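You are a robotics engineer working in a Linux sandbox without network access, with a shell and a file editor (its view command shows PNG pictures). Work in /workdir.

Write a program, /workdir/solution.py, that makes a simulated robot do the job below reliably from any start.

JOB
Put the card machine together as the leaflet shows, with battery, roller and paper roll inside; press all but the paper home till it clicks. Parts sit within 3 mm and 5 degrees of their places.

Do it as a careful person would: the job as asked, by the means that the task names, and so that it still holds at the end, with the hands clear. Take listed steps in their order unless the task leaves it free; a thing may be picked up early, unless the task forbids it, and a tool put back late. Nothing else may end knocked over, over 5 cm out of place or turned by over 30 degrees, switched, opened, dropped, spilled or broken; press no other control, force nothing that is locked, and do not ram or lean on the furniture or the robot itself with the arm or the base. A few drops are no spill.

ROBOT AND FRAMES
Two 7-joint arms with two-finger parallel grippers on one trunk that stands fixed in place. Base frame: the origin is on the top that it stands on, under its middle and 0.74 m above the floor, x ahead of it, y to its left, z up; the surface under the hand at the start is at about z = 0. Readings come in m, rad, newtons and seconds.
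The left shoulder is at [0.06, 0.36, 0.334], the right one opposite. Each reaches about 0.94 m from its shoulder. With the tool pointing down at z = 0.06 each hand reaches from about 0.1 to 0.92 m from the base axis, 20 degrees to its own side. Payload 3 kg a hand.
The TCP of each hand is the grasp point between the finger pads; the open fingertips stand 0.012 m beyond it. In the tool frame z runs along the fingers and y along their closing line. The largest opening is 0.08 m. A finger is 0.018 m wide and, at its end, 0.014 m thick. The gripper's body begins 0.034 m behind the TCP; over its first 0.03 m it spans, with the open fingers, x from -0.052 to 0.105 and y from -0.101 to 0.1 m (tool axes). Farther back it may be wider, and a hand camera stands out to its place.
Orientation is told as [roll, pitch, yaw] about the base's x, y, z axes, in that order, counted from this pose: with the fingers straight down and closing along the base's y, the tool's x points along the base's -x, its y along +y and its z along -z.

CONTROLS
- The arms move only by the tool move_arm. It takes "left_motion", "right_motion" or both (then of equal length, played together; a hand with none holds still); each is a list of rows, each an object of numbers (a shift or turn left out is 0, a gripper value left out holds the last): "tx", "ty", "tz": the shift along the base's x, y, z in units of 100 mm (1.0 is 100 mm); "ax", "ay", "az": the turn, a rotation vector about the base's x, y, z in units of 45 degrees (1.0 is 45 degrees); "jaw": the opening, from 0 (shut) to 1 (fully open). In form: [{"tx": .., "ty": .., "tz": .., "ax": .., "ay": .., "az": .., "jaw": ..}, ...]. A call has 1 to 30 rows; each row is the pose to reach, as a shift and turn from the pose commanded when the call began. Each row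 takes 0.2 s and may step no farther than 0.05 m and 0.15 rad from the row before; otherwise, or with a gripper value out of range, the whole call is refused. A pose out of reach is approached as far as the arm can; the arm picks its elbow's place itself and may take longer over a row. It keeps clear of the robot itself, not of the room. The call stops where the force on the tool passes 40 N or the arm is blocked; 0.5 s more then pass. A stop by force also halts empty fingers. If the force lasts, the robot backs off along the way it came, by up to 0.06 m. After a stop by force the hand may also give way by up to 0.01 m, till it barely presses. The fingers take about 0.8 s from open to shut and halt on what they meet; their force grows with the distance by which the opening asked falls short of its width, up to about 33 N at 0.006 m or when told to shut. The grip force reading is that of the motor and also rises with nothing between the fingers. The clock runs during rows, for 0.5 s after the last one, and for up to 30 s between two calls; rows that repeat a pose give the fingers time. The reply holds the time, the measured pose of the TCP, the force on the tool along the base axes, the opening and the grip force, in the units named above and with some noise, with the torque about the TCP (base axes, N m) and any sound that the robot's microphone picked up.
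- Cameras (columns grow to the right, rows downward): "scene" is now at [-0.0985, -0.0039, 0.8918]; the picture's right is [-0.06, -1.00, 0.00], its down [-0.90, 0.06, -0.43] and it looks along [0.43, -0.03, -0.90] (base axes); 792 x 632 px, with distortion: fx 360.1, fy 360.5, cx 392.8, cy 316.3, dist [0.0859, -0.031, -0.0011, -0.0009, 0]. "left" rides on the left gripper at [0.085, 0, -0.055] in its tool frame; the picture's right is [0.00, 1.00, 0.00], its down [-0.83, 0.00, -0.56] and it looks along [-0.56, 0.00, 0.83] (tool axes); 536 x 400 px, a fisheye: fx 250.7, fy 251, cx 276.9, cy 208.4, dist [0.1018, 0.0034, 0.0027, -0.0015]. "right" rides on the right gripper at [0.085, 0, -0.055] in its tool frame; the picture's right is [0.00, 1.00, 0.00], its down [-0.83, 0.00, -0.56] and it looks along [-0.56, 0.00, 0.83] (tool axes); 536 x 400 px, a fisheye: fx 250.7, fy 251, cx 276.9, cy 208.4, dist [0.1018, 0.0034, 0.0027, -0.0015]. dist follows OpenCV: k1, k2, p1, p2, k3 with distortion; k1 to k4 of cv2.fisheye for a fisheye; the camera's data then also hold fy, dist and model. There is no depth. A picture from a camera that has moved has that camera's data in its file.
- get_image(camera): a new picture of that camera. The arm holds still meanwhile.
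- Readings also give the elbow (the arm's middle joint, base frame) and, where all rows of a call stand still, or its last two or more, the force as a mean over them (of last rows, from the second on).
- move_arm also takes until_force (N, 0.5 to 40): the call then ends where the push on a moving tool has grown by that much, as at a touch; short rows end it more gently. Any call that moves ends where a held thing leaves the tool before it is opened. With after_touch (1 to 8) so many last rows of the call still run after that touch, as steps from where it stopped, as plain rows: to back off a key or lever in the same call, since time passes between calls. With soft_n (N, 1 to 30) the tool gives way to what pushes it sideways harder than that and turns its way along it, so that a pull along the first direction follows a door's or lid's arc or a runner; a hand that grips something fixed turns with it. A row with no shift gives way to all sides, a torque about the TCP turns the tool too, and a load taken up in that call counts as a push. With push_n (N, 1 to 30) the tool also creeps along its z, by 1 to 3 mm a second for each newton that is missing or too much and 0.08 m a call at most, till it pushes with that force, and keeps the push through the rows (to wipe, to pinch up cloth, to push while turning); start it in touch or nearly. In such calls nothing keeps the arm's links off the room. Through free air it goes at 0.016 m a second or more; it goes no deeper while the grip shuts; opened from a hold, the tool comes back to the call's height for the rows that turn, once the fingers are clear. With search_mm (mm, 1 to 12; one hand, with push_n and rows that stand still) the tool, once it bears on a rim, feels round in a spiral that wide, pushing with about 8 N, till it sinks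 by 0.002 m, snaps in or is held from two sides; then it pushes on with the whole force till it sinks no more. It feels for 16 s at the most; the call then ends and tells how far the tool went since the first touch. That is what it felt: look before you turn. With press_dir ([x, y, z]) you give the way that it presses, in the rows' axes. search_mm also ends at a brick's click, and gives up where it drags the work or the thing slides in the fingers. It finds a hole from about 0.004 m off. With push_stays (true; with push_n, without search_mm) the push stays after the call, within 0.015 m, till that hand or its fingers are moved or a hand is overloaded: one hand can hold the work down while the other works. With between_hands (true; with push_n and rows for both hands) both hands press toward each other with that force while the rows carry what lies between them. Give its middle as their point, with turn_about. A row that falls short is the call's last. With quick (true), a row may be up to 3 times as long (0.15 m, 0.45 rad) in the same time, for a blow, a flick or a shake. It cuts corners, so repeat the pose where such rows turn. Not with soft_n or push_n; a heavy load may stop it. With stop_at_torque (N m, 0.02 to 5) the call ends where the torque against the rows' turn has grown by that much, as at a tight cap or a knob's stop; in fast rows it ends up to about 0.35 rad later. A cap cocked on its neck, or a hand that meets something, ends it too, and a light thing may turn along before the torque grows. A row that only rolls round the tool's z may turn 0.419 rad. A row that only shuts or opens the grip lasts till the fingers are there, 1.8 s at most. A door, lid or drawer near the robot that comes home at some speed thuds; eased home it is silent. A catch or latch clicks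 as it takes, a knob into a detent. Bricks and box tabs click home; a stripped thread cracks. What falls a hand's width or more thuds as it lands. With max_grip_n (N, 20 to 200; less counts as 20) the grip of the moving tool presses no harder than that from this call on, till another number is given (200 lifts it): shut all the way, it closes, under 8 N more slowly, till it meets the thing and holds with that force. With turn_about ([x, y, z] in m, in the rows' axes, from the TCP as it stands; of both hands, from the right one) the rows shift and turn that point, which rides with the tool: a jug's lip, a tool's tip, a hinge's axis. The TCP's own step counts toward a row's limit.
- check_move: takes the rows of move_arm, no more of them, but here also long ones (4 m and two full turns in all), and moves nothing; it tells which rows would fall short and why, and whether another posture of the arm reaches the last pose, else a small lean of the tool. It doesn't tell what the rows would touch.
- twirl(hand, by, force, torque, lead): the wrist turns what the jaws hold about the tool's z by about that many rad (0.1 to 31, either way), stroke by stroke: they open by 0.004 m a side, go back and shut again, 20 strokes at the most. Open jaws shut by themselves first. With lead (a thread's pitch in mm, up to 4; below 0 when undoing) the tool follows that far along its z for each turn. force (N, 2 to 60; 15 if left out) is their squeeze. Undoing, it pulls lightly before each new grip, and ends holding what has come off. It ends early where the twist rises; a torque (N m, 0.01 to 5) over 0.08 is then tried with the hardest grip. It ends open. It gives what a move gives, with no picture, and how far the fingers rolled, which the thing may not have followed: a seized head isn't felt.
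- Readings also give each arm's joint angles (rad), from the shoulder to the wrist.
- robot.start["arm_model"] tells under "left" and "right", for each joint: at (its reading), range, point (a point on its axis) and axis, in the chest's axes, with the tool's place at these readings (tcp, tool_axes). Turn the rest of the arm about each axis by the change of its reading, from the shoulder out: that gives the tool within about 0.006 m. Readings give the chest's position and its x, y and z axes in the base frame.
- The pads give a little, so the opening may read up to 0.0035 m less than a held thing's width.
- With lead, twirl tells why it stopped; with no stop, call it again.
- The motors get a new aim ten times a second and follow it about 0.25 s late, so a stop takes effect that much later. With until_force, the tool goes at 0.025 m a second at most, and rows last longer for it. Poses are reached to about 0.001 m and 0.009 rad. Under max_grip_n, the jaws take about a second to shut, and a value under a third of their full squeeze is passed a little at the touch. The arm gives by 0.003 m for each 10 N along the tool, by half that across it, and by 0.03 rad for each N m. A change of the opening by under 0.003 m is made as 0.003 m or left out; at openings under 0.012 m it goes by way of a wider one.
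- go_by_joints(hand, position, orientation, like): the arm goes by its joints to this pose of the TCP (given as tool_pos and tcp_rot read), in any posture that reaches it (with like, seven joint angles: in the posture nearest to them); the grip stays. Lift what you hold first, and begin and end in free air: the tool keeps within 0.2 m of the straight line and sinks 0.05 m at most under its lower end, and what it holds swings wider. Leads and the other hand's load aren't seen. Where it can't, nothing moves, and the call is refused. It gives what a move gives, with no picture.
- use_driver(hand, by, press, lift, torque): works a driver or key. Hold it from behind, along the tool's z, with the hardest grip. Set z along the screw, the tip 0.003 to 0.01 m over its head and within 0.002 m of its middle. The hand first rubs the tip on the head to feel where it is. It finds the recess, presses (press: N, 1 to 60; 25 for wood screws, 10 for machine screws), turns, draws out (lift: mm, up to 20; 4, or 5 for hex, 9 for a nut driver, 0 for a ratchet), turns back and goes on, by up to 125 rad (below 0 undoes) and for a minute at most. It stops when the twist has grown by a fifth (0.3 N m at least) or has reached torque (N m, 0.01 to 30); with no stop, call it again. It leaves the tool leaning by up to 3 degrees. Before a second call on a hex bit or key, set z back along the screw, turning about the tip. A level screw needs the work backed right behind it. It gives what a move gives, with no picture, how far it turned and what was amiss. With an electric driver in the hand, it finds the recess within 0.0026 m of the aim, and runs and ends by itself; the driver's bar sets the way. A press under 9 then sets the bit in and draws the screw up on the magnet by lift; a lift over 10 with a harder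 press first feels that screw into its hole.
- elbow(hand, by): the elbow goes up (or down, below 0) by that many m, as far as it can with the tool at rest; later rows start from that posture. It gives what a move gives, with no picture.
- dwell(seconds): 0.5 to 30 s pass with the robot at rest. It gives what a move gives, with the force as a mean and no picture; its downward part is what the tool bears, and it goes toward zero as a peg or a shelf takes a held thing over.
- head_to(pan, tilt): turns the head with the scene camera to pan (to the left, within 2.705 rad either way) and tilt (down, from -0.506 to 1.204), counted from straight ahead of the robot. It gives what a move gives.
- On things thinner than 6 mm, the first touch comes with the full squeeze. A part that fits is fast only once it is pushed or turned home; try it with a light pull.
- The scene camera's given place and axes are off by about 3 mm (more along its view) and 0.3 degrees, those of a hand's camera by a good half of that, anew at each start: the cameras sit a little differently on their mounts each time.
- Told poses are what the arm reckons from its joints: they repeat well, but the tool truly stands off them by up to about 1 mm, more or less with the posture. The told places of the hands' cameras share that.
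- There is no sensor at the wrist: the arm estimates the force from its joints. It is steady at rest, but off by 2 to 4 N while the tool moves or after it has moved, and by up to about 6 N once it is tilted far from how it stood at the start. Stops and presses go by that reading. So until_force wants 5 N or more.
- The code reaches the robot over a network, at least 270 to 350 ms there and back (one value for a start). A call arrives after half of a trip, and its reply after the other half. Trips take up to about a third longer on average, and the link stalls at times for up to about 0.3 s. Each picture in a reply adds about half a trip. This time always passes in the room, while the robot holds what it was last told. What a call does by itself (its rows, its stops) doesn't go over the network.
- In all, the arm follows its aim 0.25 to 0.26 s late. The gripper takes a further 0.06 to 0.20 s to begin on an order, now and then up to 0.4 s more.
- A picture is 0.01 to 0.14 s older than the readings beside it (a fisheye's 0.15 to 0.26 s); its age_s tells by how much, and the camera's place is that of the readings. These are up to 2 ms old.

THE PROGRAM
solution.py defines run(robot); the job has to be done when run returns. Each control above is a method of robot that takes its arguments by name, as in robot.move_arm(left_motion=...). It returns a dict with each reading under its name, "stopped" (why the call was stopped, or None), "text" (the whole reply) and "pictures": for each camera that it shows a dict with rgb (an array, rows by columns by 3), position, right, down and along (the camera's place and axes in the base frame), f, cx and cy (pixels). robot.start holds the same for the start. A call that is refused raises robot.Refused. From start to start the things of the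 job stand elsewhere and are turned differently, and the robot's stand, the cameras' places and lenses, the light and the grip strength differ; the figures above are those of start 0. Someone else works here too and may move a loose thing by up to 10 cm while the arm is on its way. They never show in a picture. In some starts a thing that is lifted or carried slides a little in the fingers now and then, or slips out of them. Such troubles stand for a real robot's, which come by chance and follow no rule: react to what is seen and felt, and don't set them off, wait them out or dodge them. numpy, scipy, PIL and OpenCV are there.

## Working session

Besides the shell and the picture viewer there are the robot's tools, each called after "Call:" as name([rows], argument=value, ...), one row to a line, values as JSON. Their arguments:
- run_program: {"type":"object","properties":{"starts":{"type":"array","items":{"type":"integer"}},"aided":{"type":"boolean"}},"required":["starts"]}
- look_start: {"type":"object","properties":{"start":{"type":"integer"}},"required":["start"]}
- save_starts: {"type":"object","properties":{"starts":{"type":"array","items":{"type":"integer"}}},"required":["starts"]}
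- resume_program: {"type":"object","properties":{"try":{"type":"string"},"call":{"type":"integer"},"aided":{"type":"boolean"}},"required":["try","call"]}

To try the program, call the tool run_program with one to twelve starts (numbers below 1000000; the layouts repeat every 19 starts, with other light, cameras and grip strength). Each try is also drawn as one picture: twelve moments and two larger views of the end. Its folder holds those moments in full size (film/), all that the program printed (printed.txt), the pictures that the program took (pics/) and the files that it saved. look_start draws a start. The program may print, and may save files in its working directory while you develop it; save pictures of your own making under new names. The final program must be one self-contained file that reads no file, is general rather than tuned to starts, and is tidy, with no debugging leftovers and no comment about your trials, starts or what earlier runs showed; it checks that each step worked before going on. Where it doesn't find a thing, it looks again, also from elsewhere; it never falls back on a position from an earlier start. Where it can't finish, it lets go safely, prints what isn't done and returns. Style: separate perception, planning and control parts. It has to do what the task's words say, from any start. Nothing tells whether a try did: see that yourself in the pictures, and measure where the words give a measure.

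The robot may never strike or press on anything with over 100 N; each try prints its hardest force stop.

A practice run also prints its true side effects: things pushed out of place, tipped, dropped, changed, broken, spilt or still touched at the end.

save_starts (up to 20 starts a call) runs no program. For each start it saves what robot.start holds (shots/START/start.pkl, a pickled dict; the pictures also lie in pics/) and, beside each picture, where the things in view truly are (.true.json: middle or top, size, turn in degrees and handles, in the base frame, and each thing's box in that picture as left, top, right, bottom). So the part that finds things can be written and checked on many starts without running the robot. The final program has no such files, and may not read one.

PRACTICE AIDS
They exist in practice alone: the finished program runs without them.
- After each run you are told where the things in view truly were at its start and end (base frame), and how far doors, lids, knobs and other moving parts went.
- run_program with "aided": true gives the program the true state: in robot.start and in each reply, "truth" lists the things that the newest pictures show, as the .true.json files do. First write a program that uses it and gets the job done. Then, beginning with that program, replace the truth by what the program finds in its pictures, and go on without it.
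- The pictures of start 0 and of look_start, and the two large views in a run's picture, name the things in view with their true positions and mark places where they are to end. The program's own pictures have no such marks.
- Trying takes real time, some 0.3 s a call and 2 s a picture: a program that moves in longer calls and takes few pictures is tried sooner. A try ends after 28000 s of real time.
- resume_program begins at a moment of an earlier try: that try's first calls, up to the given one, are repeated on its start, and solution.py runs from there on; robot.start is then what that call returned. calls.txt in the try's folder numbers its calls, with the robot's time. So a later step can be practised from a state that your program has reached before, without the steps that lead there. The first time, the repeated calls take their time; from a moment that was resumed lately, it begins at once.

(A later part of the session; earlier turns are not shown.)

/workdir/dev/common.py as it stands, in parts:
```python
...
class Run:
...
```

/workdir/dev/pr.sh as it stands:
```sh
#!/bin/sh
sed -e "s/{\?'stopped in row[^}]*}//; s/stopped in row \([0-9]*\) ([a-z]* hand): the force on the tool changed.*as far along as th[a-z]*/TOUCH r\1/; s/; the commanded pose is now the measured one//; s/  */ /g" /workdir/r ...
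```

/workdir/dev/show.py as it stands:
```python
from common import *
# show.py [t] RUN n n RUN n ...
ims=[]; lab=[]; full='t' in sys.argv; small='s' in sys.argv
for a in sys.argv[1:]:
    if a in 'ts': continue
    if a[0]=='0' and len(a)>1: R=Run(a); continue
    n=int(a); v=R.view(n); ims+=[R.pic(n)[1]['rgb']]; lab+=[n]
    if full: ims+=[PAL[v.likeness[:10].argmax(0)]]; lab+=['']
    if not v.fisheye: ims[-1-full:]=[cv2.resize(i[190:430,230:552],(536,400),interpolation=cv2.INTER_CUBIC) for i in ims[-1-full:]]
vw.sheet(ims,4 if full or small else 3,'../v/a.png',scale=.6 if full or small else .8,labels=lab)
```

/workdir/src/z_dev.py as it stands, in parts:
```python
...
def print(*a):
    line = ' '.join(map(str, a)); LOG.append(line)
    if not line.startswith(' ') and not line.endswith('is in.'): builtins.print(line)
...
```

```bash
cd /workdir; for s in 10 13 14 15; do sh dev/pr.sh 008_start$s/ 150 2>/dev/null || true; grep -v check runs/008_start$s/dev.txt | grep -m1 -B3 "not where" | sed 's/  */ /g' | cut -c1-150; done; echo; grep -v check runs/008_start4/dev.txt | sed -n '/The roller is in/,$p' | sed 's/  */ /g' | cut -c1-150 | head -40
```

```text
 #141 found cov:0.66@467,-232,-167 pri:0.75@456,-362,49 pap:0.64@141,-229,119
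 #142 grasp paper roll left [ 141.08 -229.15 20. 0. -14.9 -151.27] open 0.048 cost 5.4 legs 1 ([0.138, -0.23, 0.015], 115.0, 0)
 #145 found 
The paper roll: it is not where it was.
 #107 found cov:0.82@132,-189,-65 pri:0.80@539,-175,41 pap:0.90@298,256,150 rol:0.71@313,-183,166
 #108 grasp roller right [ 313.28 -182.57 14.5 -0. 0. -13.59] open 0.068 cost 0.9 legs 1 ([0.313, -0.184, 0.004], 168.0, 0)
 #110 found 
The roller: it is not where it was.
 #134 found cov:0.66@446,-317,-20 pri:0.72@151,-232,-19 pap:0.86@169,-37,-1
 #135 grasp paper roll left [ 168.51 -37.05 20. -0. 0. -180.74] open 0.075 cost 0.3 legs 1 ([0.169, -0.038, 0.015], -4.0, 0)
 #138 found pri:0.81@154,-233,-19
The paper roll: it is not where it was.
 #167 found cov:0.63@253,-190,12 pri:0.71@452,-227,125 pap:0.61@210,-297,0
 #176 grasp paper roll left [ 209.65 -296.54 29. 0. -29.8 -179.53] open 0.063 cost 5.9 legs 3 ([0.21, -0.297, 0.015], 176.0, 0)
 #180 found 
The paper roll: it is not where it was.

The roller is in.
 #157 found cov:0.63@479,90,61 pri:0.74@474,-63,26 pap:0.60@214,-273,119
 #158 grasp paper roll left [ 214.15 -273. 20. 0. 0. -151.5 ] open 0.048 cost 4.3 legs 1 ([0.213, -0.272, 0.015], 114.0, 0)
 #161 found pap:0.53@214,-271,114
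 #163 grasp paper roll left [ 222.35 -267.33 20. 0. 0. -156.02] open 0.048 cost 4.8 legs 1 ([0.213, -0.272, 0.015], 114.0, 0)
 #168 hold [ 9.56 -0.44 -4.87 -0. 0. -89.99] 0.82
 #177 found cov:0.59@479,90,61 pri:0.74@474,-63,26 pap:0.67@220,-261,119
 #209 grasp paper roll left [ 220.43 -260.96 20. 0. 0. -150.9 ] open 0.048 cost 4.3 legs 1 ([0.218, -0.26, 0.015], 114.0, 5)
 #212 found pap:0.51@219,-260,115
 #242 grasp paper roll left [ 219.2 -259.72 20. 0. 0. -155.48] open 0.048 cost 4.3 legs 1 ([0.218, -0.26, 0.015], 114.0, 5)
 #247 hold [ 0.02 -0.1 -4.92 -0. -0. -90. ] 0.81
 #256 found cov:0.64@479,90,62 pri:0.75@474,-63,26 pap:0.66@220,-262,118
 #288 grasp paper roll left [ 220.39 -261.91 20. 0. 0. -152.24] open 0.048 cost 4.3 legs 1 ([0.219, -0.261, 0.015], 114.0, 5)
 #291 found pap:0.50@220,-260,115
 #321 grasp paper roll left [ 220.28 -260.12 20. 0. 0. -155.35] open 0.048 cost 4.3 legs 1 ([0.219, -0.261, 0.015], 114.0, 5)
 #326 hold [ 0.04 -0.04 -4.86 -0. -0. -90. ] 0.8
 #335 found cov:0.67@479,90,62 pri:0.74@474,-63,26 pap:0.65@222,-260,119
 #369 grasp paper roll left [ 221.65 -260.27 20. 0. 0. -151.45] open 0.048 cost 4.3 legs 1 ([0.218, -0.26, 0.015], 115.0, 6)
 #372 found pap:0.47@220,-260,115
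 #402 grasp paper roll left [ 219.55 -259.5 20. 0. 0. -155.38] open 0.048 cost 4.3 legs 1 ([0.218, -0.26, 0.015], 115.0, 6)
 #407 hold [ 0.99 -0.13 -4.6 -0. 0. -90.04] 0.77
 #416 found cov:0.58@479,90,61 pri:0.74@474,-63,26 pap:0.62@220,-262,118
 #448 grasp paper roll left [ 220.33 -262.49 20. 0. 0. -152. ] open 0.048 cost 4.3 legs 1 ([0.219, -0.261, 0.015], 115.0, 6)
 #451 found pap:0.43@220,-260,115
 #481 grasp paper roll left [ 220.13 -260.42 20. 0. 0. -154.95] open 0.048 cost 4.3 legs 1 ([0.219, -0.261, 0.015], 115.0, 6)
The paper roll: the fingers did not close on it squarely.
 #489 found cov:0.60@479,89,61 pri:0.74@474,-63,26 pap:0.83@97,-275,44
The paper roll: no hand can get at it.
 #490 found cov:0.65@479,90,61 pri:0.75@474,-63,26 pap:0.81@97,-275,44
The paper roll: no hand can get at it.
 #491 found cov:0.62@479,90,61 pri:0.74@474,-63,26 pap:0.83@97,-275,44
The paper roll: no hand can get at it.
Not done: paper roll, printer cover, privacy shield.
cpu 109 calls 491
```

```bash
cd /workdir/dev && python show.py t 008_start10 145 008_start13 110 008_start14 138 008_start15 180; python - <<'E'
from common import *
for r,ns in (('008_start4',(162,178,179,182,190,200)),('008_start15',(168,171,174))):
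    R=Run(r)
    for n in ns: print(r[-2:],n,R.log[n][2]['text'][:330])
E
for s in 5 16; do grep -v "rel \[\|hold \[" ../runs/008_start$s/dev.txt | sed -n '/The battery is in/,/keypad is in/p' | awk '/check/{c++; if(c>1)next} !/check/{if(c>1)print "  ("c" checks)"; c=0} {print}' | sed 's/  */ /g' | cut -c1-190 | head -24; echo; done
```

```text
t4 162 left hand would fall short: row 1 (row 1: the arm would meet the other arm; short by 0.003 m and 0.087 rad; another posture of the arm reaches the last pose)
t4 178 left hand would fall short: row 10, 11 (row 10: the arm would meet the robot's body; short by 0.018 m and 0.017 rad; no clear posture reaches the last pose from here; it does with the tool turned by [-0.262, 0.454, 0.0] rad about the base axes)
t4 179 left hand would fall short: row 10, 11 (row 10: the arm would meet the robot's body; short by 0.018 m and 0.017 rad; no clear posture reaches the last pose from here; it does with the tool turned by [-0.262, 0.454, 0.0] rad about the base axes)
t4 182 left hand would fall short: row 10, 11 (row 10: the arm would meet the robot's body; short by 0.018 m and 0.07 rad; no clear posture reaches the last pose from here; it does with the tool turned by [-0.506, 0.14, 0.0] rad about the base axes)
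t4 190 left hand would fall short: row 10, 11 (row 10: the arm would meet the robot's body; short by 0.015 m and 0.052 rad; no clear posture reaches the last pose from here; it does with the tool turned by [-0.506, 0.14, -0.087] rad about the base axes)
t4 200 left hand would fall short: row 11 (row 11: the arm would meet the robot's body; short by 0.056 m and 0.0 rad; no clear posture reaches the last pose from here; it does with the tool turned by [-0.105, 0.192, -0.122] rad about the base axes)
15 168 left hand would fall short: row 12, 13, 14, 15 (row 12: the arm would meet the other arm; short by 0.136 m and 0.367 rad; another posture of the arm reaches the last pose)
15 171 left hand would fall short: row 12, 13 (row 12: the arm would meet the other arm; short by 0.074 m and 0.192 rad; another posture of the arm reaches the last pose)
15 174 left hand would fall short: row 13, 14, 15 (row 13: the arm would meet the other arm; short by 0.065 m and 0.0 rad; no clear posture reaches the last pose from here; it does with the tool turned by [-0.227, 0.0, 0.122] rad about the base axes)
The battery is in.
 #56 found cov:0.55@312,-251,-109 key:0.36@184,259,44 scr:0.52@306,281,-135 pri:0.76@138,-82,164 pap:0.61@419,-45,120 rol:0.46@445,118,75
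 #57 check right hand would fall short: row 11, 12, 13, 14 (row 11: the arm would meet the other arm; short by 0.018 m and 0.035 rad; another posture of the arm reaches the last pose)
 (6 checks)
 #63 grasp keypad right [183.68 259.48 18.15 0. -29.8 134.15] open 0.080 cost 6.4 legs 3 ([0.185, 0.259, 0.011], 44.0, 0)
 #66 found key:0.43@185,260,44 scr:0.57@306,281,-135
 #67 check right hand would fall short: row 1, 2 (row 1: the arm would meet the other arm; short by 0.004 m and 0.087 rad; another posture of the arm reaches the last pose)
 (2 checks)
 #69 grasp keypad right [184.69 259.7 18.08 -0. -14.9 133.77] open 0.080 cost 5.4 legs 1 ([0.185, 0.259, 0.011], 44.0, 0)
 #83 found cov:0.60@312,-251,-109 key:0.38@180,220,44 scr:0.53@306,281,-135 pri:0.66@138,-82,164 pap:0.60@419,-46,120 rol:0.46@445,118,75
 #84 check right hand would fall short: row 10, 11 (row 10: the arm would meet the robot's body; short by 0.023 m and 0.035 rad; no clear posture reaches the last pose from here; it does wit
 (21 checks)
 #105 grasp keypad right [180.09 219.79 18.15 0. -14.9 134.11] open 0.080 cost 5.4 legs 1 ([0.181, 0.22, 0.011], 44.0, 0)
 #108 found key:0.55@181,220,44
 #109 check right hand would fall short: row 6, 7, 8 (row 6: the arm would meet the robot's body; short by 0.02 m and 0.052 rad; no clear posture reaches the last pose from here; it does wit
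 (18 checks)
 #127 grasp keypad right [181.12 220.12 18.13 -0. 0. 133.77] open 0.080 cost 4.3 legs 1 ([0.181, 0.22, 0.011], 44.0, 0)
 #131 t231.5 right {} [0.1805, 0.2203, 0.0546] [0.0, 0.0, 2.335] F [2.7, 1.1, -1.8] gap 0.0713 None {'right hand out of reach, approached as far as the arm can': 'row 2 (row 2: the arm would
 #132 t232.5 right {} [0.1806, 0.2204, 0.0546] [-0.002, 0.0, 2.335] F [2.5, 1.4, -1.6] gap 0.0713 None {'right hand out of reach, approached as far as the arm can': 'row 1 (row 1: the arm wo
The keypad: the arm fell short.
 #133 t233.5 right {} [0.1806, 0.2204, 0.0546] [-0.002, 0.0, 2.335] F [2.5, 1.1, -1.8] gap 0.0713 None {'right hand out of reach, approached as far as the arm can': 'row 1 (row 1: the arm wo
Parking the right arm: the arm fell short.
 #134 t234.5 right {} [0.1806, 0.2204, 0.0546] [-0.002, 0.0, 2.335] F [2.7, 1.3, -1.7] gap 0.0713 None {'right hand out of reach, approached as far as the arm can': 'row 1 (row 1: the arm wo
Parking the right arm: the arm fell short.

The battery is in.
 #52 found cov:0.63@442,44,-16 key:0.28@231,297,-105 scr:0.68@379,196,90 pri:0.42@323,-243,139 pap:0.79@103,-214,120 rol:0.38@461,-273,1
 #53 check right hand would fall short: row 12, 13, 14, 15 (row 12: the arm would meet the other arm; short by 0.043 m and 0.07 rad; no clear posture reaches the last pose from here; it does
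 (25 checks)
 #78 grasp keypad right [230.73 297.46 18.15 -0. -14.9 165.05] open 0.080 cost 5.4 legs 3 ([0.232, 0.298, 0.011], -104.0, 0)
 #82 found key:0.58@232,298,-104
 #83 check right hand would fall short: row 7, 8, 9 (row 7: the arm would meet the robot's body; short by 0.03 m and 0.07 rad; no clear posture reaches the last pose from here; it does with 
 (18 checks)
 #101 grasp keypad right [232.47 297.65 18.04 -0. 0.01 165.58] open 0.080 cost 4.3 legs 1 ([0.232, 0.298, 0.011], -104.0, 0)
 #103 t169.6 right {'until_force': 9} [0.2326, 0.2986, 0.0318] [-0.007, 0.0, 2.889] F [2.4, -0.6, -0.1] gap 0.0802 TOUCH {'stopped in row 18 (right hand)': "the force on the tool changed by 
 #104 t171.1 right {'until_force': 13} [0.2327, 0.2981, 0.0316] [-0.011, 0.003, 2.888] F [2.3, -0.5, 1.0] gap 0.0802 TOUCH {'stopped in row 4 (right hand)': "the force on the tool changed by
The keypad: the fingers met something on their way down.
 #106 t174.4 right {} [0.2314, 0.2961, 0.2334] [0.004, -0.002, 2.889] F [2.2, -0.3, -1.3] gap 0.0802 None {'right hand out of reach, approached as far as the arm can': 'row 4 (row 4: the arm
 #107 t179.6 right {} [0.1332, -0.1454, 0.2342] [0.009, 0.002, 1.366] F [3.3, -1.7, 1.1] gap 0.0802 None {'right hand out of reach, approached as far as the arm can': 'row 16 (row 16: joint 
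 #108 t180.6 right {} [0.1306, -0.1452, 0.234] [0.007, 0.014, 1.358] F [2.0, -0.5, -0.8] gap 0.0802 None {'right hand out of reach, approached as far as the arm can': 'row 1 (row 1: joint 2,
Parking the right arm: the arm fell short.
 #111 found cov:0.59@443,44,-16 key:0.31@277,345,-104 scr:0.66@379,196,90 pri:0.69@324,-243,139 pap:0.77@103,-214,121
 #112 check right hand would fall short: row 14, 15 (row 14: the arm would meet the other arm; short by 0.122 m and 0.0 rad; another posture of the arm reaches the last pose)
 (22 checks)
 #134 grasp keypad right [276.96 345.28 18.15 0. 14.9 -14. ] open 0.080 cost 5.4 legs 3 ([0.278, 0.345, 0.011], -103.0, 0)
 #137 t214.3 right {} [0.2962, 0.3399, 0.1671] [0.0, 0.261, -0.244] F [0.5, 1.2, -2.1] gap 0.0802 None {'right hand out of reach, approached as far as the arm can': 'row 4 (row 4: the arm wo
The keypad: the arm fell short.
 #142 found cov:0.61@442,44,-16 key:0.35@277,346,-104 scr:0.67@379,196,90 pri:0.66@324,-243,139 pap:0.80@103,-214,121 rol:0.38@461,-273,0
 #143 check right hand would fall short: row 14, 15 (row 14: the arm would meet the other arm; short by 0.122 m and 0.0 rad; another posture of the arm reaches the last pose)
```

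View /workdir/v/a.png

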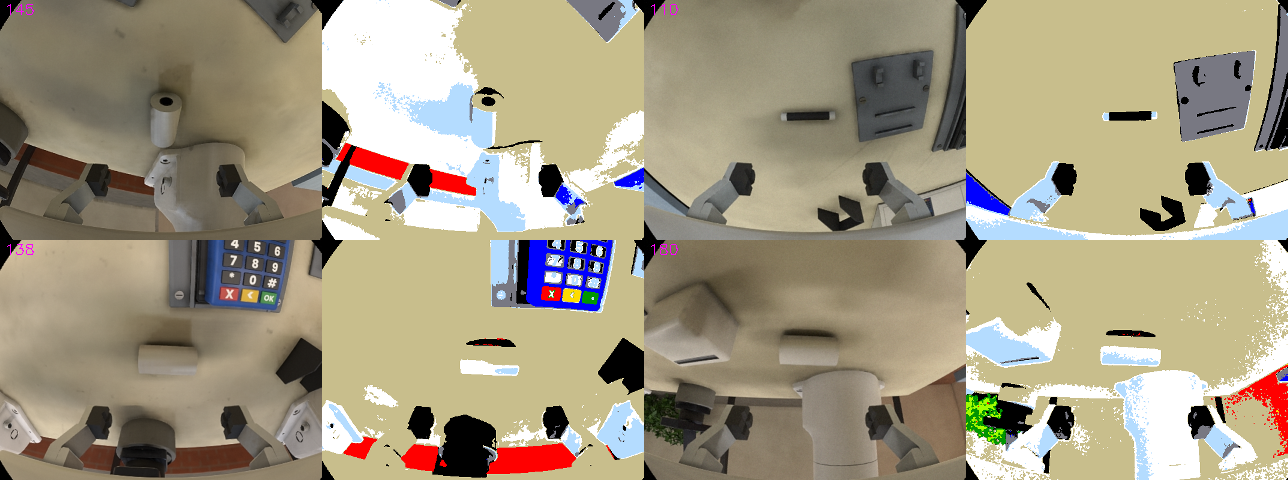

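```bash
cd /workdir && cat build.sh && wc -l src/*.py && cat src/a_shapes.py
```

```text
#!/bin/sh
cd /workdir
if [ "$1" = final ]; then cat src/[a-e]_*.py > solution.py; else cat src/[a-e]_*.py src/z_dev.py > solution.py; fi
python -c "import solution" && wc -l solution.py; rm -rf __pycache__
  247 src/a_shapes.py
  366 src/b_view.py
  188 src/c_find.py
  266 src/d_plan.py
  418 src/e_job.py
   59 src/z_dev.py
 1544 total
"""Assemble the card machine as its leaflet shows.

The file has five parts: the shapes of the things, perception (fitting those
shapes to pictures), planning (grasps and paths), control (driving one arm)
and the job itself.  Lengths are in metres, except in the tables of shapes,
which are in millimetres.  A pose is a 4 x 4 matrix.
"""
import itertools
from dataclasses import dataclass, field, replace
from functools import cached_property

import cv2
import numpy as np
from scipy.spatial import ConvexHull
from scipy.spatial.transform import Rotation

MM = 0.001
X, Y, Z = np.eye(3)


# ============================================================================
# Shapes
# ============================================================================

def make_pose(position=(0, 0, 0), turn=(0, 0, 0)):
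    """Pose from a position and a rotation vector or matrix."""
    pose = np.eye(4)
    turn = np.array(turn, float)
    pose[:3, :3] = turn if turn.ndim == 2 else Rotation.from_rotvec(turn).as_matrix()
    pose[:3, 3] = position
    return pose


def inverse(pose):
    return make_pose(-pose[:3, :3].T @ pose[:3, 3], pose[:3, :3].T)


def transform(pose, points):
    return np.asarray(points) @ pose[:3, :3].T + pose[:3, 3]


def shifted(pose, shift):
    return make_pose(pose[:3, 3] + shift, pose[:3, :3])


def distance(pose, other):
    return np.linalg.norm(pose[:3, 3] - other[:3, 3])


def unit(vectors):
    return vectors / np.maximum(np.linalg.norm(vectors, axis=-1, keepdims=True), 1e-12)


def wrap(angle):
    return (angle + np.pi) % (2 * np.pi) - np.pi


TABLE, WHITE, BLACK, GREY, BLUE, YELLOW, RED, GREEN, LIME, STEEL = range(10)
PALE = 10       # an upright white face, which may take on the colour of the table


class Solid:
    """A convex piece of one colour, given by its corners in millimetres."""

    def __init__(self, corners, colour, traced=True):
        self.corners = np.array(corners, float) * MM
        self.colour = colour
        self.traced = traced          # whether its outline is used for fitting

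    @cached_property
    def planes(self):
        return np.unique(ConvexHull(self.corners).equations.round(7), axis=0)

    def gap(self, points):
        """Lower bound of the distance of each point; below zero inside."""
        return (points @ self.planes[:, :3].T + self.planes[:, 3]).max(axis=-1)

    def hit(self, origin, rays):
        """Distance along each unit ray to the solid, infinite for a miss."""
        depth = np.full(len(rays), np.inf)
        sight = unit(self.corners - origin)
        axis = unit(sight.mean(axis=0))
        cone = (sight @ axis).min()
        near = np.flatnonzero(rays @ axis >= (cone if cone > 0 else -1))
        slope = rays[near] @ self.planes[:, :3].T + 1e-12
        reach = -(self.planes[:, :3] @ origin + self.planes[:, 3]) / slope
        enter = np.where(slope < 0, reach, 0).max(axis=1)
        leave = np.where(slope > 0, reach, np.inf).min(axis=1)
        depth[near] = np.where(enter < leave, enter, np.inf)
        return depth


def box(xs, ys, zs, colour, traced=True):
    return Solid(list(itertools.product(xs, ys, zs)), colour, traced)


def shell(size, radius, colour):
    """A centred box whose upper and upright edges are rounded."""
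    a, b, c = np.array(size) / 2 - radius
    quarter = np.linspace(0, np.pi / 2, 4)
    levels = [(radius, -c - radius)] + [(radius * np.cos(e), c + radius * np.sin(e)) for e in quarter]
    return Solid([(i * (a + r * np.cos(t)), j * (b + r * np.sin(t)), z)
                  for r, z in levels for t in quarter for i in (-1, 1) for j in (-1, 1)], colour)


def rod(radius, ys, colour):
    """A cylinder along y."""
    around = np.linspace(0, 2 * np.pi, 32, endpoint=False)
    return Solid([(radius * np.cos(t), y, radius * np.sin(t)) for t in around for y in ys], colour)


def post(x, y, radius, zs, colour):
    """A rough upright cylinder."""
    around = np.linspace(0, 2 * np.pi, 12, endpoint=False)
    return Solid([(x + radius * np.cos(t), y + radius * np.sin(t), z) for t in around for z in zs],
                 colour, traced=False)


def prism(profile, ys, colour, traced=True):
    """A profile in x and z, drawn out along y."""
    return Solid([(x, y, z) for x, z in profile for y in ys], colour, traced)


@dataclass(frozen=True, eq=False)
class Part:
    """A loose part.  Its frame is at its middle and parallel to the machine's when seated."""
    name: str
    size: np.ndarray
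    shape: list
    seat: np.ndarray        # its middle in the machine's frame
    pinch: np.ndarray       # where the TCP belongs, in the part's frame
    entry: float            # height over the seat from which it can touch the machine
    round: bool = False     # a cylinder along y
    open_sided: bool = False    # only its two side walls can be gripped
    clicks: bool = True
    floor: float = 0.017    # how high over the table the fingertips meet the machine
    let_go: float = 0.0     # height over the seat at which the fingers must leave it


def mm(*values):
    return np.array(values, float) * MM


def keys():
    front_row = {-1: GREEN, 0: YELLOW, 1: RED}
    return [box(-25.8 + 11.83 * row + np.array([-4.7, 4.7]), 17 * column + np.array([-7.1, 7.1]),
                (10, 11.3), front_row[column] if row == 0 else BLACK)
            for row in range(5) for column in (-1, 0, 1)]


SHIELD_SIDE = [(-30, -22), (30, -22), (30, 22), (8, 22), (-30, 2.2)]

BATTERY = Part("battery", mm(50, 36, 12),
               [shell((50, 36, 12), 1.0, YELLOW), box((18.1, 25.2), (-14, 14), (5.9, 6.15), RED)],
               seat=mm(-56, 0, 26), pinch=mm(0, 0, 11), entry=0.003, floor=0.0233)
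KEYPAD = Part("keypad", mm(72, 60, 20.3), [shell((72.1, 60, 20.3), 3.2, BLUE)] + keys(),
              seat=mm(-56, 0, 26.7), pinch=mm(0, 0, 8), entry=0.016)
SCREEN = Part("screen", mm(52, 60, 20.2),
              [shell((52, 60, 20.2), 3.1, BLUE), box((-12.9, 21.9), (-24.9, 24.9), (10, 10.2), BLACK),
               box((-21.1, -16.7), (-12, 12), (10, 10.25), LIME)],
              seat=mm(7, 0, 26.6), pinch=mm(0, 0, 6), entry=0.020)
ROLLER = Part("roller", mm(9, 58, 9),
              [rod(4.5, (-23, 23), BLACK), rod(4.5, (-29, -23), WHITE), rod(4.5, (23, 29), WHITE)],
              seat=mm(45, 0, 24.5), pinch=mm(0, 0, 10), entry=0.007, round=True, floor=0.025, let_go=0.005)
PAPER = Part("paper roll", mm(30, 57, 30), [rod(15, (-28.5, 28.5), WHITE), rod(6, (-28.7, 28.7), BLACK)],
             seat=mm(72, 0, 35), pinch=mm(0, 0, 5), entry=0.009, round=True, floor=0.025, clicks=False)
COVER = Part("printer cover", mm(58, 71, 40),
             [shell((58, 71, 40), 3.5, WHITE), box((-20.4, -17.2), (-29, 29), (19.9, 20.2), BLACK),
              box((-17.2, -14.2), (-29, 29), (20, 21.2), WHITE, traced=False)],
             seat=mm(63, 0, 36.5), pinch=mm(0, 0, 10), entry=0.034)
SHIELD = Part("privacy shield", mm(60, 67, 44),
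              [prism(SHIELD_SIDE, (-33.5, -31.1), BLACK), prism(SHIELD_SIDE, (31.1, 33.5), BLACK),
               box((27.2, 30), (-31.1, 31.1), (-0.5, 22), BLACK)],
              seat=mm(-52, 0, 38), pinch=mm(6, 0, 8), entry=0.021, open_sided=True)
PARTS = [BATTERY, KEYPAD, SCREEN, ROLLER, PAPER, COVER, SHIELD]      # in the leaflet's order

# The body in its nest: origin on the table under its middle, x toward the printer.
MACHINE = [
    box((-100, 100), (-60, 60), (1, 5.1), GREY),
    box((-97.5, 97.5), (-40.5, 40.5), (5, 12), GREY, traced=False),
    box((-93, 93), (-36, 36), (12, 16), BLACK, traced=False),
    box((-89, -23), (-27, 27), (16, 20), BLACK, traced=False),
    box((37, 89), (-32.5, 32.5), (16, 26), BLACK, traced=False),
    box((-16, 30), (-27, 27), (16, 20), GREEN, traced=False),
    box((-5.1, 9.2), (6, 20.2), (20, 20.6), BLACK),
    box((-8, 1.1), (-11.1, -2), (20, 20.6), BLACK),
    box((19.15, 24.15), (-16.15, 16.15), (20, 21), WHITE),
] + [box((-37.3, -32), (y - 2.1, y + 2.1), (20, 20.2), YELLOW) for y in (-7.05, 0, 7.05)]

# The fixed rest beside the nest, with room for the saddles on it.
REST = [box((-50, 50), (-45, 45), (0, 3), GREY), box((-46, -26), (-27, 27), (3, 14), GREY, traced=False),
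        box((11, 42), (-26, 26), (3, 7), GREY, traced=False)]

# The leaflet leans back: origin under the middle of its lower edge, x away from the reader.
LEAFLET = [prism([(0, 0), (145, 265), (149, 263), (4, 0)], (-210, 210), WHITE)]
LEAFLET_ROOM = [prism([(-3, 0), (140, 268), (155, 268), (196, 0)], (-212, 212), WHITE)]

# The part of the table where things can lie, as spans of x and y in the base frame.
BENCH = mm((-40, 700), (-535, 535))

# The camera mast and the feet of the arms, in the base frame.
STAND = [post(0, 0, 52, (0, 90), BLACK), box((-60, 78), (-26, 26), (85, 112), BLACK, traced=False),
         prism([(-60, 110), (25, 110), (-15, 400), (-70, 400)], (-15, 15), BLACK, traced=False)]
for side in (-360, 360):
    STAND += [post(60, side, 78, (0, 340), WHITE),
              box((-95, 70), (side - 100, side + 100), (0, 60), WHITE, traced=False)]

# For each joint of an arm, half the length of its housing and the housing's radius.
KNUCKLES = mm((0, 70), (75, 70), (0, 75), (70, 70), (0, 125), (75, 70), (40, 80))

# One finger with its pad's face at y = 0, and the gripper's body, in the tool frame.
FINGER = [box((-9, 9), (0, 9.5), (-7, 10), BLACK), box((-9, 9), (9.5, 14.5), (-7, 10), STEEL),
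          Solid([(x, y, z) for x in (-10, 10)
                 for y, z in ((8, -7), (14.5, -7), (27, -22), (27, -36), (11, -36))], STEEL, traced=False)]
PALM = [box((-24, 24), (-102, 102), (-100, -36), STEEL, traced=False)]


def gripper(tool, gap):
    """The gripper as a list of (shape, pose)."""
    return [(FINGER, tool @ make_pose(gap / 2 * Y)), (FINGER, tool @ make_pose(-gap / 2 * Y, np.pi * Z)),
            (PALM, tool)]


def limbs(model, angles, chest):
    """The links of an arm at these joint angles, as a shape in the base frame."""
    ball = unit(np.array(list(itertools.product((-1, 0, 1), repeat=3)), float))
    pose, knuckles = make_pose(chest), []
    for at, angle, point, axis, (length, radius) in zip(
            model["at"], angles, np.array(model["point"]), np.array(model["axis"]), KNUCKLES):
        knuckles.append(np.vstack([transform(pose, point + end * axis) + radius * ball for end in (-length, length)]))
        pose = pose @ make_pose(point, (angle - at) * axis) @ make_pose(-point)
    tool = pose @ make_pose(model["tcp"], np.transpose(model["tool_axes"]))
    knuckles.append(transform(tool, box((-52, 110), (-102, 102), (-100, 12), WHITE).corners))
    return [Solid(np.vstack(ends) / MM, WHITE, traced=False) for ends in zip(knuckles, knuckles[1:])]


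def tool_pose(stance):
    """Pose of the tool from a stance: x, y, z, roll, pitch, yaw."""
    return make_pose(stance[:3], Rotation.from_euler("xyz", stance[3:]).as_matrix() * [-1, 1, -1])


def stance_of(tool, near_yaw):
    """The stance of a tool pose, its yaw counted on from near_yaw."""
    roll, pitch, yaw = Rotation.from_matrix(tool[:3, :3] * [-1, 1, -1]).as_euler("xyz")
    return np.array([*tool[:3, 3], roll, pitch, near_yaw + wrap(yaw - near_yaw)])
```

```bash
cd /workdir && cat src/b_view.py
```

```text
# ============================================================================
# Perception
# ============================================================================

# For each colour the mean and spread of lightness, redness and blueness, relative to the table.
TONES = {
    TABLE: ((-0.12, 0.000, -0.001), (0.20, 0.006, 0.009)),
    WHITE: ((-0.08, -0.008, 0.034), (0.27, 0.007, 0.013)),
    BLACK: ((-1.35, -0.004, 0.020), (0.33, 0.015, 0.030)),
    GREY: ((-0.58, -0.018, 0.058), (0.21, 0.008, 0.015)),
    BLUE: ((-0.80, -0.072, 0.235), (0.32, 0.024, 0.055)),
    YELLOW: ((-0.45, 0.055, -0.270), (0.30, 0.020, 0.065)),
    RED: ((-0.68, 0.300, -0.160), (0.27, 0.090, 0.075)),
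    GREEN: ((-0.75, -0.160, 0.008), (0.35, 0.055, 0.028)),
    LIME: ((-0.30, -0.070, -0.220), (0.27, 0.020, 0.065)),
    STEEL: ((-0.15, -0.015, 0.050), (0.30, 0.008, 0.016)),
}
SHADE = ((-0.45, -0.002, -0.005), (0.15, 0.012, 0.020))        # the table in a hand's shadow
STRONG = 3.0        # the most that one pixel can count for or against a colour


def told_pose(picture):
    axes = np.array([picture[name] for name in ("right", "down", "along")]).T
    return make_pose(picture["position"], Rotation.from_matrix(axes).as_matrix())


def grow(mask, pixels):
    return cv2.dilate(mask.astype(np.uint8), np.ones((2 * pixels + 1,) * 2, np.uint8)) > 0


class View:
    """One picture with its camera.  A scene is a list of (shape, pose)."""

    def __init__(self, picture, correction=np.eye(4), hiding=()):
        self.hiding = [(STAND, np.eye(4)), *hiding]         # the robot, where it blocks the sight
        self.rgb = picture["rgb"].astype(np.float32)
        self.height, self.width = self.rgb.shape[:2]
        self.focal = np.array([picture["f"], picture.get("fy", picture["f"])])
        self.centre = np.array([picture["cx"], picture["cy"]])
        self.dist = np.array(picture.get("dist", np.zeros(5)), float)
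        self.fisheye = picture.get("model") == "fisheye"
        self.pose = told_pose(picture) @ correction
        self.eye = self.pose[:3, 3]

    def project(self, points):
        x, y, z = np.moveaxis((points - self.eye) @ self.pose[:3, :3], -1, 0)
        k = self.dist
        if self.fisheye:
            r = np.hypot(x, y) + 1e-12
            t = np.arctan2(r, z)
            scale = t * np.polyval([k[3], k[2], k[1], k[0], 1], np.minimum(t * t, 2.5)) / r
            u, v = x * scale, y * scale
        else:
            x, y = x / np.maximum(z, 1e-3), y / np.maximum(z, 1e-3)
            rr = np.minimum(x * x + y * y, 2.5)
            scale = np.polyval([k[4], k[1], k[0], 1], rr)
            u = x * scale + 2 * k[2] * x * y + k[3] * (rr + 2 * x * x)
            v = y * scale + k[2] * (rr + 2 * y * y) + 2 * k[3] * x * y
        return np.stack([u, v], axis=-1) * self.focal + self.centre

    def rays(self, pixels):
        plane = ((np.reshape(pixels, (-1, 2)) - self.centre) / self.focal).astype(float)
        if self.fisheye:
            angles = np.linspace(0, 1.55, 600)
            radii = angles * np.polyval([*self.dist[3::-1], 1], angles ** 2)
            t = np.interp(np.linalg.norm(plane, axis=1), radii, angles)[:, None]
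            local = np.hstack([unit(plane) * np.sin(t), np.cos(t)])
        else:
            straight = cv2.undistortPoints(plane[:, None], np.eye(3), self.dist)[:, 0]
            local = unit(np.column_stack([straight, np.ones(len(straight))]))
        return local @ self.pose[:3, :3].T

    def on_plane(self, pixels, point, normal=Z):
        """Where the rays of these pixels meet a plane."""
        rays = self.rays(pixels)
        return self.eye + rays * (((point - self.eye) @ normal) / (rays @ normal + 1e-12))[:, None]

    def shows(self, pixels, margin=3):
        """Whether pixels lie in the picture, and off a fisheye's dark corners."""
        inside = ((pixels >= margin) & (pixels < np.array([self.width, self.height]) - margin)).all(axis=-1)
        if self.fisheye:
            inside &= np.linalg.norm((pixels - self.centre) / self.focal, axis=-1) < 1.12
        return inside

    def cast(self, pixels, scene):
        """For each pixel the depth and colour of the nearest solid, and its thing's index (-1: none)."""
        rays = self.rays(pixels)
        depth = np.full(len(rays), np.inf)
        colour = np.full(len(rays), TABLE)
        owner = np.full(len(rays), -1)
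        for index, (shape, pose) in enumerate(scene):
            origin, local = transform(inverse(pose), self.eye), rays @ pose[:3, :3]
            for solid in shape:
                reach = solid.hit(origin, local)
                nearer = reach < depth
                depth[nearer], colour[nearer], owner[nearer] = reach[nearer], solid.colour, index
        return depth, colour, owner

    def grid(self, step):
        return np.stack(np.meshgrid(np.arange(0, self.width, step), np.arange(0, self.height, step)), axis=-1)

    def on_bench(self, pixels):
        """Whether these pixels look at the part of the table where things can lie."""
        places = self.on_plane(pixels, np.zeros(3))[:, :2]
        inside = (self.rays(pixels)[:, 2] < 0) & ((places > BENCH[:, 0]) & (places < BENCH[:, 1])).all(axis=1)
        return inside.reshape(pixels.shape[:-1]) & self.shows(pixels, 0)

    @cached_property
    def balanced(self):
        """The picture in units of the table's colour, which evens out light and camera."""
        pixels = self.grid(4)
        seen = cv2.blur(self.rgb, (3, 3))[::4, ::4]
        red, green, blue = np.moveaxis(seen, -1, 0)
        beige = (green > 70) & (red > 0.93 * green) & (red < 1.35 * green)
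        beige &= (blue > 0.55 * green) & (blue < 0.95 * green)
        if (beige & self.on_bench(pixels)).sum() > 200:
            beige &= self.on_bench(pixels)
        if not beige.any():
            return self.rgb / 170
        table = seen[beige]
        warmth = table[:, 2] / table[:, 1]
        table = table[warmth <= np.percentile(warmth, 25) + 0.04]
        table = table[table[:, 1] >= np.median(table[:, 1])]
        return self.rgb / np.median(table, axis=0).astype(np.float32)

    @cached_property
    def tones(self):
        """Lightness, redness and blueness of each pixel."""
        red, green, blue = np.moveaxis(cv2.GaussianBlur(self.balanced, (0, 0), 0.7), -1, 0)
        total = red + green + blue + 0.3
        return np.stack([np.log(total / 3.3), (red - green) / total, (blue - (red + green) / 2) / total], -1)

    @cached_property
    def likeness(self):
        """How well each pixel suits each colour, as a logarithm; one layer a colour."""
        *layers, shade = (-4 * np.log1p((((self.tones - mean) / spread) ** 2).sum(axis=-1) / 5)
                          for mean, spread in [*TONES.values(), SHADE])
        if self.fisheye:
            layers[TABLE] = np.maximum(layers[TABLE], shade)
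        return np.array(layers + [np.maximum(layers[WHITE], layers[TABLE])], np.float32)

    @cached_property
    def membership(self):
        """How far each pixel can pass for each colour, from 0 to 1."""
        layers = np.exp(0.7 * (self.likeness - self.likeness.max(axis=0)))
        layers[WHITE] = np.max([layers[WHITE], layers[STEEL], 0.4 * layers[TABLE], 0.4 * layers[GREY]], axis=0)
        layers[[GREY, BLUE]] = np.maximum(layers[[GREY, BLUE]], 0.4 * layers[BLACK])
        return layers

    @cached_property
    def vivid(self):
        """The picture with its colours made stronger, for finding borders."""
        grey = self.balanced.mean(axis=-1, keepdims=True)
        return grey + 2.5 * (self.balanced - grey)

    @cached_property
    def grain(self):
        """The step from one pixel to the next that mere noise makes."""
        return np.median(np.linalg.norm(np.diff(cv2.GaussianBlur(self.vivid, (0, 0), 0.9), axis=1), axis=-1))

    def pixel_size(self, point):
        return np.linalg.norm(point - self.eye, axis=-1) / self.focal[0]


@dataclass
class Match:
    pose: np.ndarray
    merit: float            # how well the picture bears it out, 1 at best
    votes: int = 0          # outline points that it bears out, less those that it does not


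def best_of(matches):
    return max(matches, key=lambda match: match.merit, default=Match(np.eye(4), 0.0))


class Finder:
    """Coarse search: slides drawings of a shape over what the known things leave unexplained."""

    def __init__(self, view, hiding, ground, step):
        self.view, self.step = view, step
        self.pixels = view.grid(step)
        self.likeness = view.likeness[:, ::step, ::step]
        self.background = np.maximum(self.likeness[TABLE], self.likeness.max(axis=0) - 1.3 * STRONG)
        self.open = view.on_bench(self.pixels)
        for thing in hiding + view.hiding:
            self.open &= ~grow(self.paint(*thing) != TABLE, 1)
        for thing in ground:
            self.explain(*thing)

    def window(self, shape, pose, margin):
        """Grid corner and pixels of a rectangle round the shape."""
        cells = self.view.project(transform(pose, np.vstack([solid.corners for solid in shape]))) / self.step
        limit = np.array(self.open.shape[::-1])
        margin += np.ptp(cells, axis=0).max() / 12
        low = np.clip(cells.min(axis=0) - margin, -40, limit).astype(int)
        high = np.clip(cells.max(axis=0) + margin + 1, low + 2, limit + 40).astype(int)
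        return low, self.step * np.stack(np.meshgrid(*map(np.arange, low, high)), axis=-1)

    def draw(self, shape, pose):
        corner, pixels = self.window(shape, pose, 4)
        depth, colours, _ = self.view.cast(pixels, [(shape, pose)])
        points = (self.view.rays(pixels) * np.minimum(depth, 2)[:, None]).reshape(len(pixels), -1, 3)
        upright = np.abs(unit(np.cross(*np.gradient(points, axis=(0, 1))))[..., 2]) < 0.4
        colours[(colours == WHITE) & upright.ravel()] = PALE
        return corner, colours.reshape(upright.shape)

    def paint(self, shape, pose):
        corner, colours = self.draw(shape, pose)
        return cut(colours.astype(np.uint8), -corner, self.open.shape)

    def explain(self, shape, pose):
        """Count this thing as background from now on."""
        colours = self.paint(shape, pose)
        for colour in np.unique(colours):
            near = grow(colours == colour, 2)
            self.background[near] = np.maximum(self.background, self.likeness[colour])[near]

    def evidence(self, colour):
        return np.clip(self.likeness[colour] - self.background, -STRONG, STRONG) / STRONG * self.open

    def spots(self, colour, height, size, count):
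        """Places over the bench where a patch of this colour and size stands out, the clearest first."""
        cell = size / 12
        places = np.stack(np.meshgrid(*(np.arange(*span, cell) for span in BENCH), [height]), axis=-1)[:, :, 0]
        layer = cv2.remap(np.maximum(self.evidence(colour), 0).astype(np.float32),
                          (self.view.project(places) / self.step).astype(np.float32), None, cv2.INTER_LINEAR)
        peak = cv2.GaussianBlur(layer, (0, 0), 5) - cv2.GaussianBlur(layer, (0, 0), 10)
        tops = (peak == cv2.dilate(peak, np.ones((13, 13), np.uint8))) & (peak > 0.012)
        return places[tops][np.argsort(-peak[tops])[:count]]

    def best(self, shape, poses, reach, normal=Z):
        """The best match among the poses, each free to slide by reach in a plane."""
        evidence = {colour: self.evidence(colour) for colour in {PALE, *(solid.colour for solid in shape)}}
        spill = np.maximum(evidence[shape[0].colour], 0)
        best, most = None, -np.inf
        for pose in poses:
            middle = pose[:3, 3]
            cell = self.step * self.view.pixel_size(middle)
            slide = int(reach / cell) + 1
            corner, colours = self.draw(shape, pose)
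            inside = colours != TABLE
            size = np.array(colours.shape) + 2 * slide

            def total(layer, mask):
                return cv2.matchTemplate(cut(layer.astype(np.float32), corner - slide, size),
                                         mask.astype(np.float32), cv2.TM_CCORR)

            score = sum(total(layer, colours == colour) for colour, layer in evidence.items())
            score -= total(spill, grow(inside, 3) & ~grow(inside, 1))
            _, top, _, at = cv2.minMaxLoc(score)
            if top * cell ** 2 > most:
                most, offset = top * cell ** 2, np.array(at) - slide
                visible = (cut(self.open.astype(np.uint8), corner + offset, inside.shape) * inside).sum()
                place = self.view.on_plane(self.view.project(middle) + offset * self.step, middle, normal)[0]
                best = Match(make_pose(place, pose[:3, :3]), top / max(visible, 0.7 * inside.sum(), 1))
        return best


def cut(layer, corner, size):
    """A rectangle of a layer, zero where it lies outside."""
    shift = np.array([[1, 0, -corner[0]], [0, 1, -corner[1]]], float)
    return cv2.warpAffine(layer, shift, (int(size[1]), int(size[0])), flags=cv2.INTER_NEAREST)


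@dataclass
class Outline:
    """Points on the visible colour borders of a shape."""
    points: np.ndarray
    normals: np.ndarray     # in the picture, pointing outward
    inner: np.ndarray       # colour inside
    outer: np.ndarray       # colour outside


def trace(view, shape, pose, scene):
    """The outline of a shape as this view should see it among the things of the scene."""
    points, normals, inner = [], [], []
    for solid in (solid for solid in shape if solid.traced):
        corners = transform(pose, solid.corners)
        sight = unit(corners - view.eye)
        ahead = unit(sight.mean(axis=0))
        across = unit(np.cross(view.pose[:3, 1], ahead))
        flat = sight @ np.array([across, np.cross(ahead, across)]).T / np.maximum(sight @ ahead, 0.02)[:, None]
        ring = cv2.convexHull((1000 * flat).astype(np.float32), returnPoints=False)[:, 0]
        ring = corners[np.append(ring, ring[0])]
        sides = np.diff(ring, axis=0)
        run = np.append(0, np.cumsum(np.linalg.norm(sides, axis=1)))
        spacing = view.pixel_size(ring.mean(axis=0)) * (3 if view.fisheye else 1.5)
        marks = np.arange(spacing / 2, run[-1], spacing)
        index = np.searchsorted(run, marks) - 1
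        along = unit(sides[index])
        on_ring = ring[index] + along * (marks - run[index])[:, None]
        tangent = unit(view.project(on_ring + 1e-4 * along) - view.project(on_ring))
        points.append(on_ring)
        normals.append(tangent[:, ::-1] * [1, -1])
        inner.append(np.full(len(marks), solid.colour))
    points, normals, inner = map(np.concatenate, (points, normals, inner))
    pixels = view.project(points)
    probes = np.stack([pixels - 1.5 * normals, pixels + 0.7 * normals, pixels + 2.5 * normals])
    depth, colour, owner = (values.reshape(3, -1) for values in view.cast(probes, [(shape, pose)] + scene))
    clear = depth[1:].min(axis=0) > np.linalg.norm(points - view.eye, axis=1) - 0.002 - 5 * view.pixel_size(points)
    keep = view.shows(pixels, 5) & clear & (owner[0] == 0) & (colour[0] == inner) & (colour[1:] != inner).all(axis=0)
    return Outline(points[keep], normals[keep], inner[keep], colour[2][keep])


def find_borders(view, outline, reach):
    """For each outline point, how many pixels outward its border lies, and how surely."""
    side = 5                                    # half pixels from a border to its two colours
    offsets = np.arange(-2 * reach - side, 2 * reach + side + 1) / 2
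    lines = view.project(outline.points)[:, None] + offsets[:, None] * outline.normals[:, None]
    sideways = outline.normals[:, None, ::-1] * [1, -1]
    profile = sum(cv2.remap(view.vivid, (lines + k * sideways).astype(np.float32), None, cv2.INTER_CUBIC,
                            borderMode=cv2.BORDER_REPLICATE) for k in (-1.2, 0, 1.2)) / 3
    slope = np.linalg.norm(np.gradient(cv2.GaussianBlur(profile, (9, 1), 1.4), axis=1), axis=-1)
    before, here, after = (slope[:, side + k:len(offsets) - side + k] for k in (-1, 0, 1))

    columns, rows = np.moveaxis(np.clip(lines.round(), 0, [view.width - 1, view.height - 1]).astype(int), -1, 0)
    own = view.membership[outline.inner[:, None], rows, columns]
    other = np.maximum(view.membership[outline.outer[:, None], rows, columns], 0.4 * (1 - own))
    fitting = (own[:, :-2 * side] + 0.03) * (other[:, 2 * side:] + 0.1)
    strength = np.maximum(here - 1.2 * view.grain, 0)
    score = fitting * strength / (strength + 0.03) * ((here >= before) & (here > after))
    best = (score * np.exp(-0.5 * (offsets[side:-side] / reach) ** 2)).argmax(axis=1)
    before, here, after, score = (values[np.arange(len(best)), best] for values in (before, here, after, score))
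    vertex = 0.25 * (after - before) / np.maximum(2 * here - before - after, 1e-6)
    return offsets[side + best] + np.clip(vertex, -0.25, 0.25), score


def nudged(pose, twist):
    """The pose after a small shift and turn in its own frame."""
    return pose @ make_pose(twist[:3], twist[3:])


def measure(view, shape, pose, scene, reach):
    """Offsets of a shape's borders in a view, their sureness, and how each moves with the pose."""
    outline = trace(view, shape, pose, scene + view.hiding)
    if len(outline.points) == 0:
        return np.zeros(0), np.zeros(0), np.zeros((0, 6))
    local = transform(inverse(pose), outline.points)
    moved = np.array([view.project(transform(nudged(pose, 1e-5 * e), local)) for e in np.eye(6)])
    jacobian = ((moved - view.project(outline.points)) * outline.normals).sum(axis=-1).T / 1e-5
    return *find_borders(view, outline, reach), jacobian


def fit(views, shape, pose, scene, freedom, reaches=(8, 4, 2, 2)):
    """Refine a pose on the borders in some views.

    freedom is how far it may be off along and about its own axes.
    Gives the pose and the share of its outline that the pictures bear out.
    """
    twist = np.zeros(6)
    stiffness = np.diag(10 / np.array(freedom) ** 2)
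    for reach in reaches:
        measured = [measure(view, shape, nudged(pose, twist), scene, reach) for view in views]
        offset, sureness, jacobian = map(np.concatenate, zip(*measured))
        if len(offset) < 12:
            return Match(pose, 0.0)
        step = np.zeros(6)
        for tolerance in np.geomspace(reach, max(0.6, reach / 6), 8):
            weight = sureness / (1 + ((offset - jacobian @ step) / tolerance) ** 2) ** 2
            weighted = jacobian.T * weight
            step = np.linalg.solve(weighted @ jacobian + stiffness, weighted @ offset - stiffness @ twist)
        twist += step
    borne_out = (np.abs(offset - jacobian @ step) < 1.0) & (sureness > 0.04)
    return Match(nudged(pose, twist), borne_out.mean(), 2 * borne_out.sum() - len(borne_out))
```

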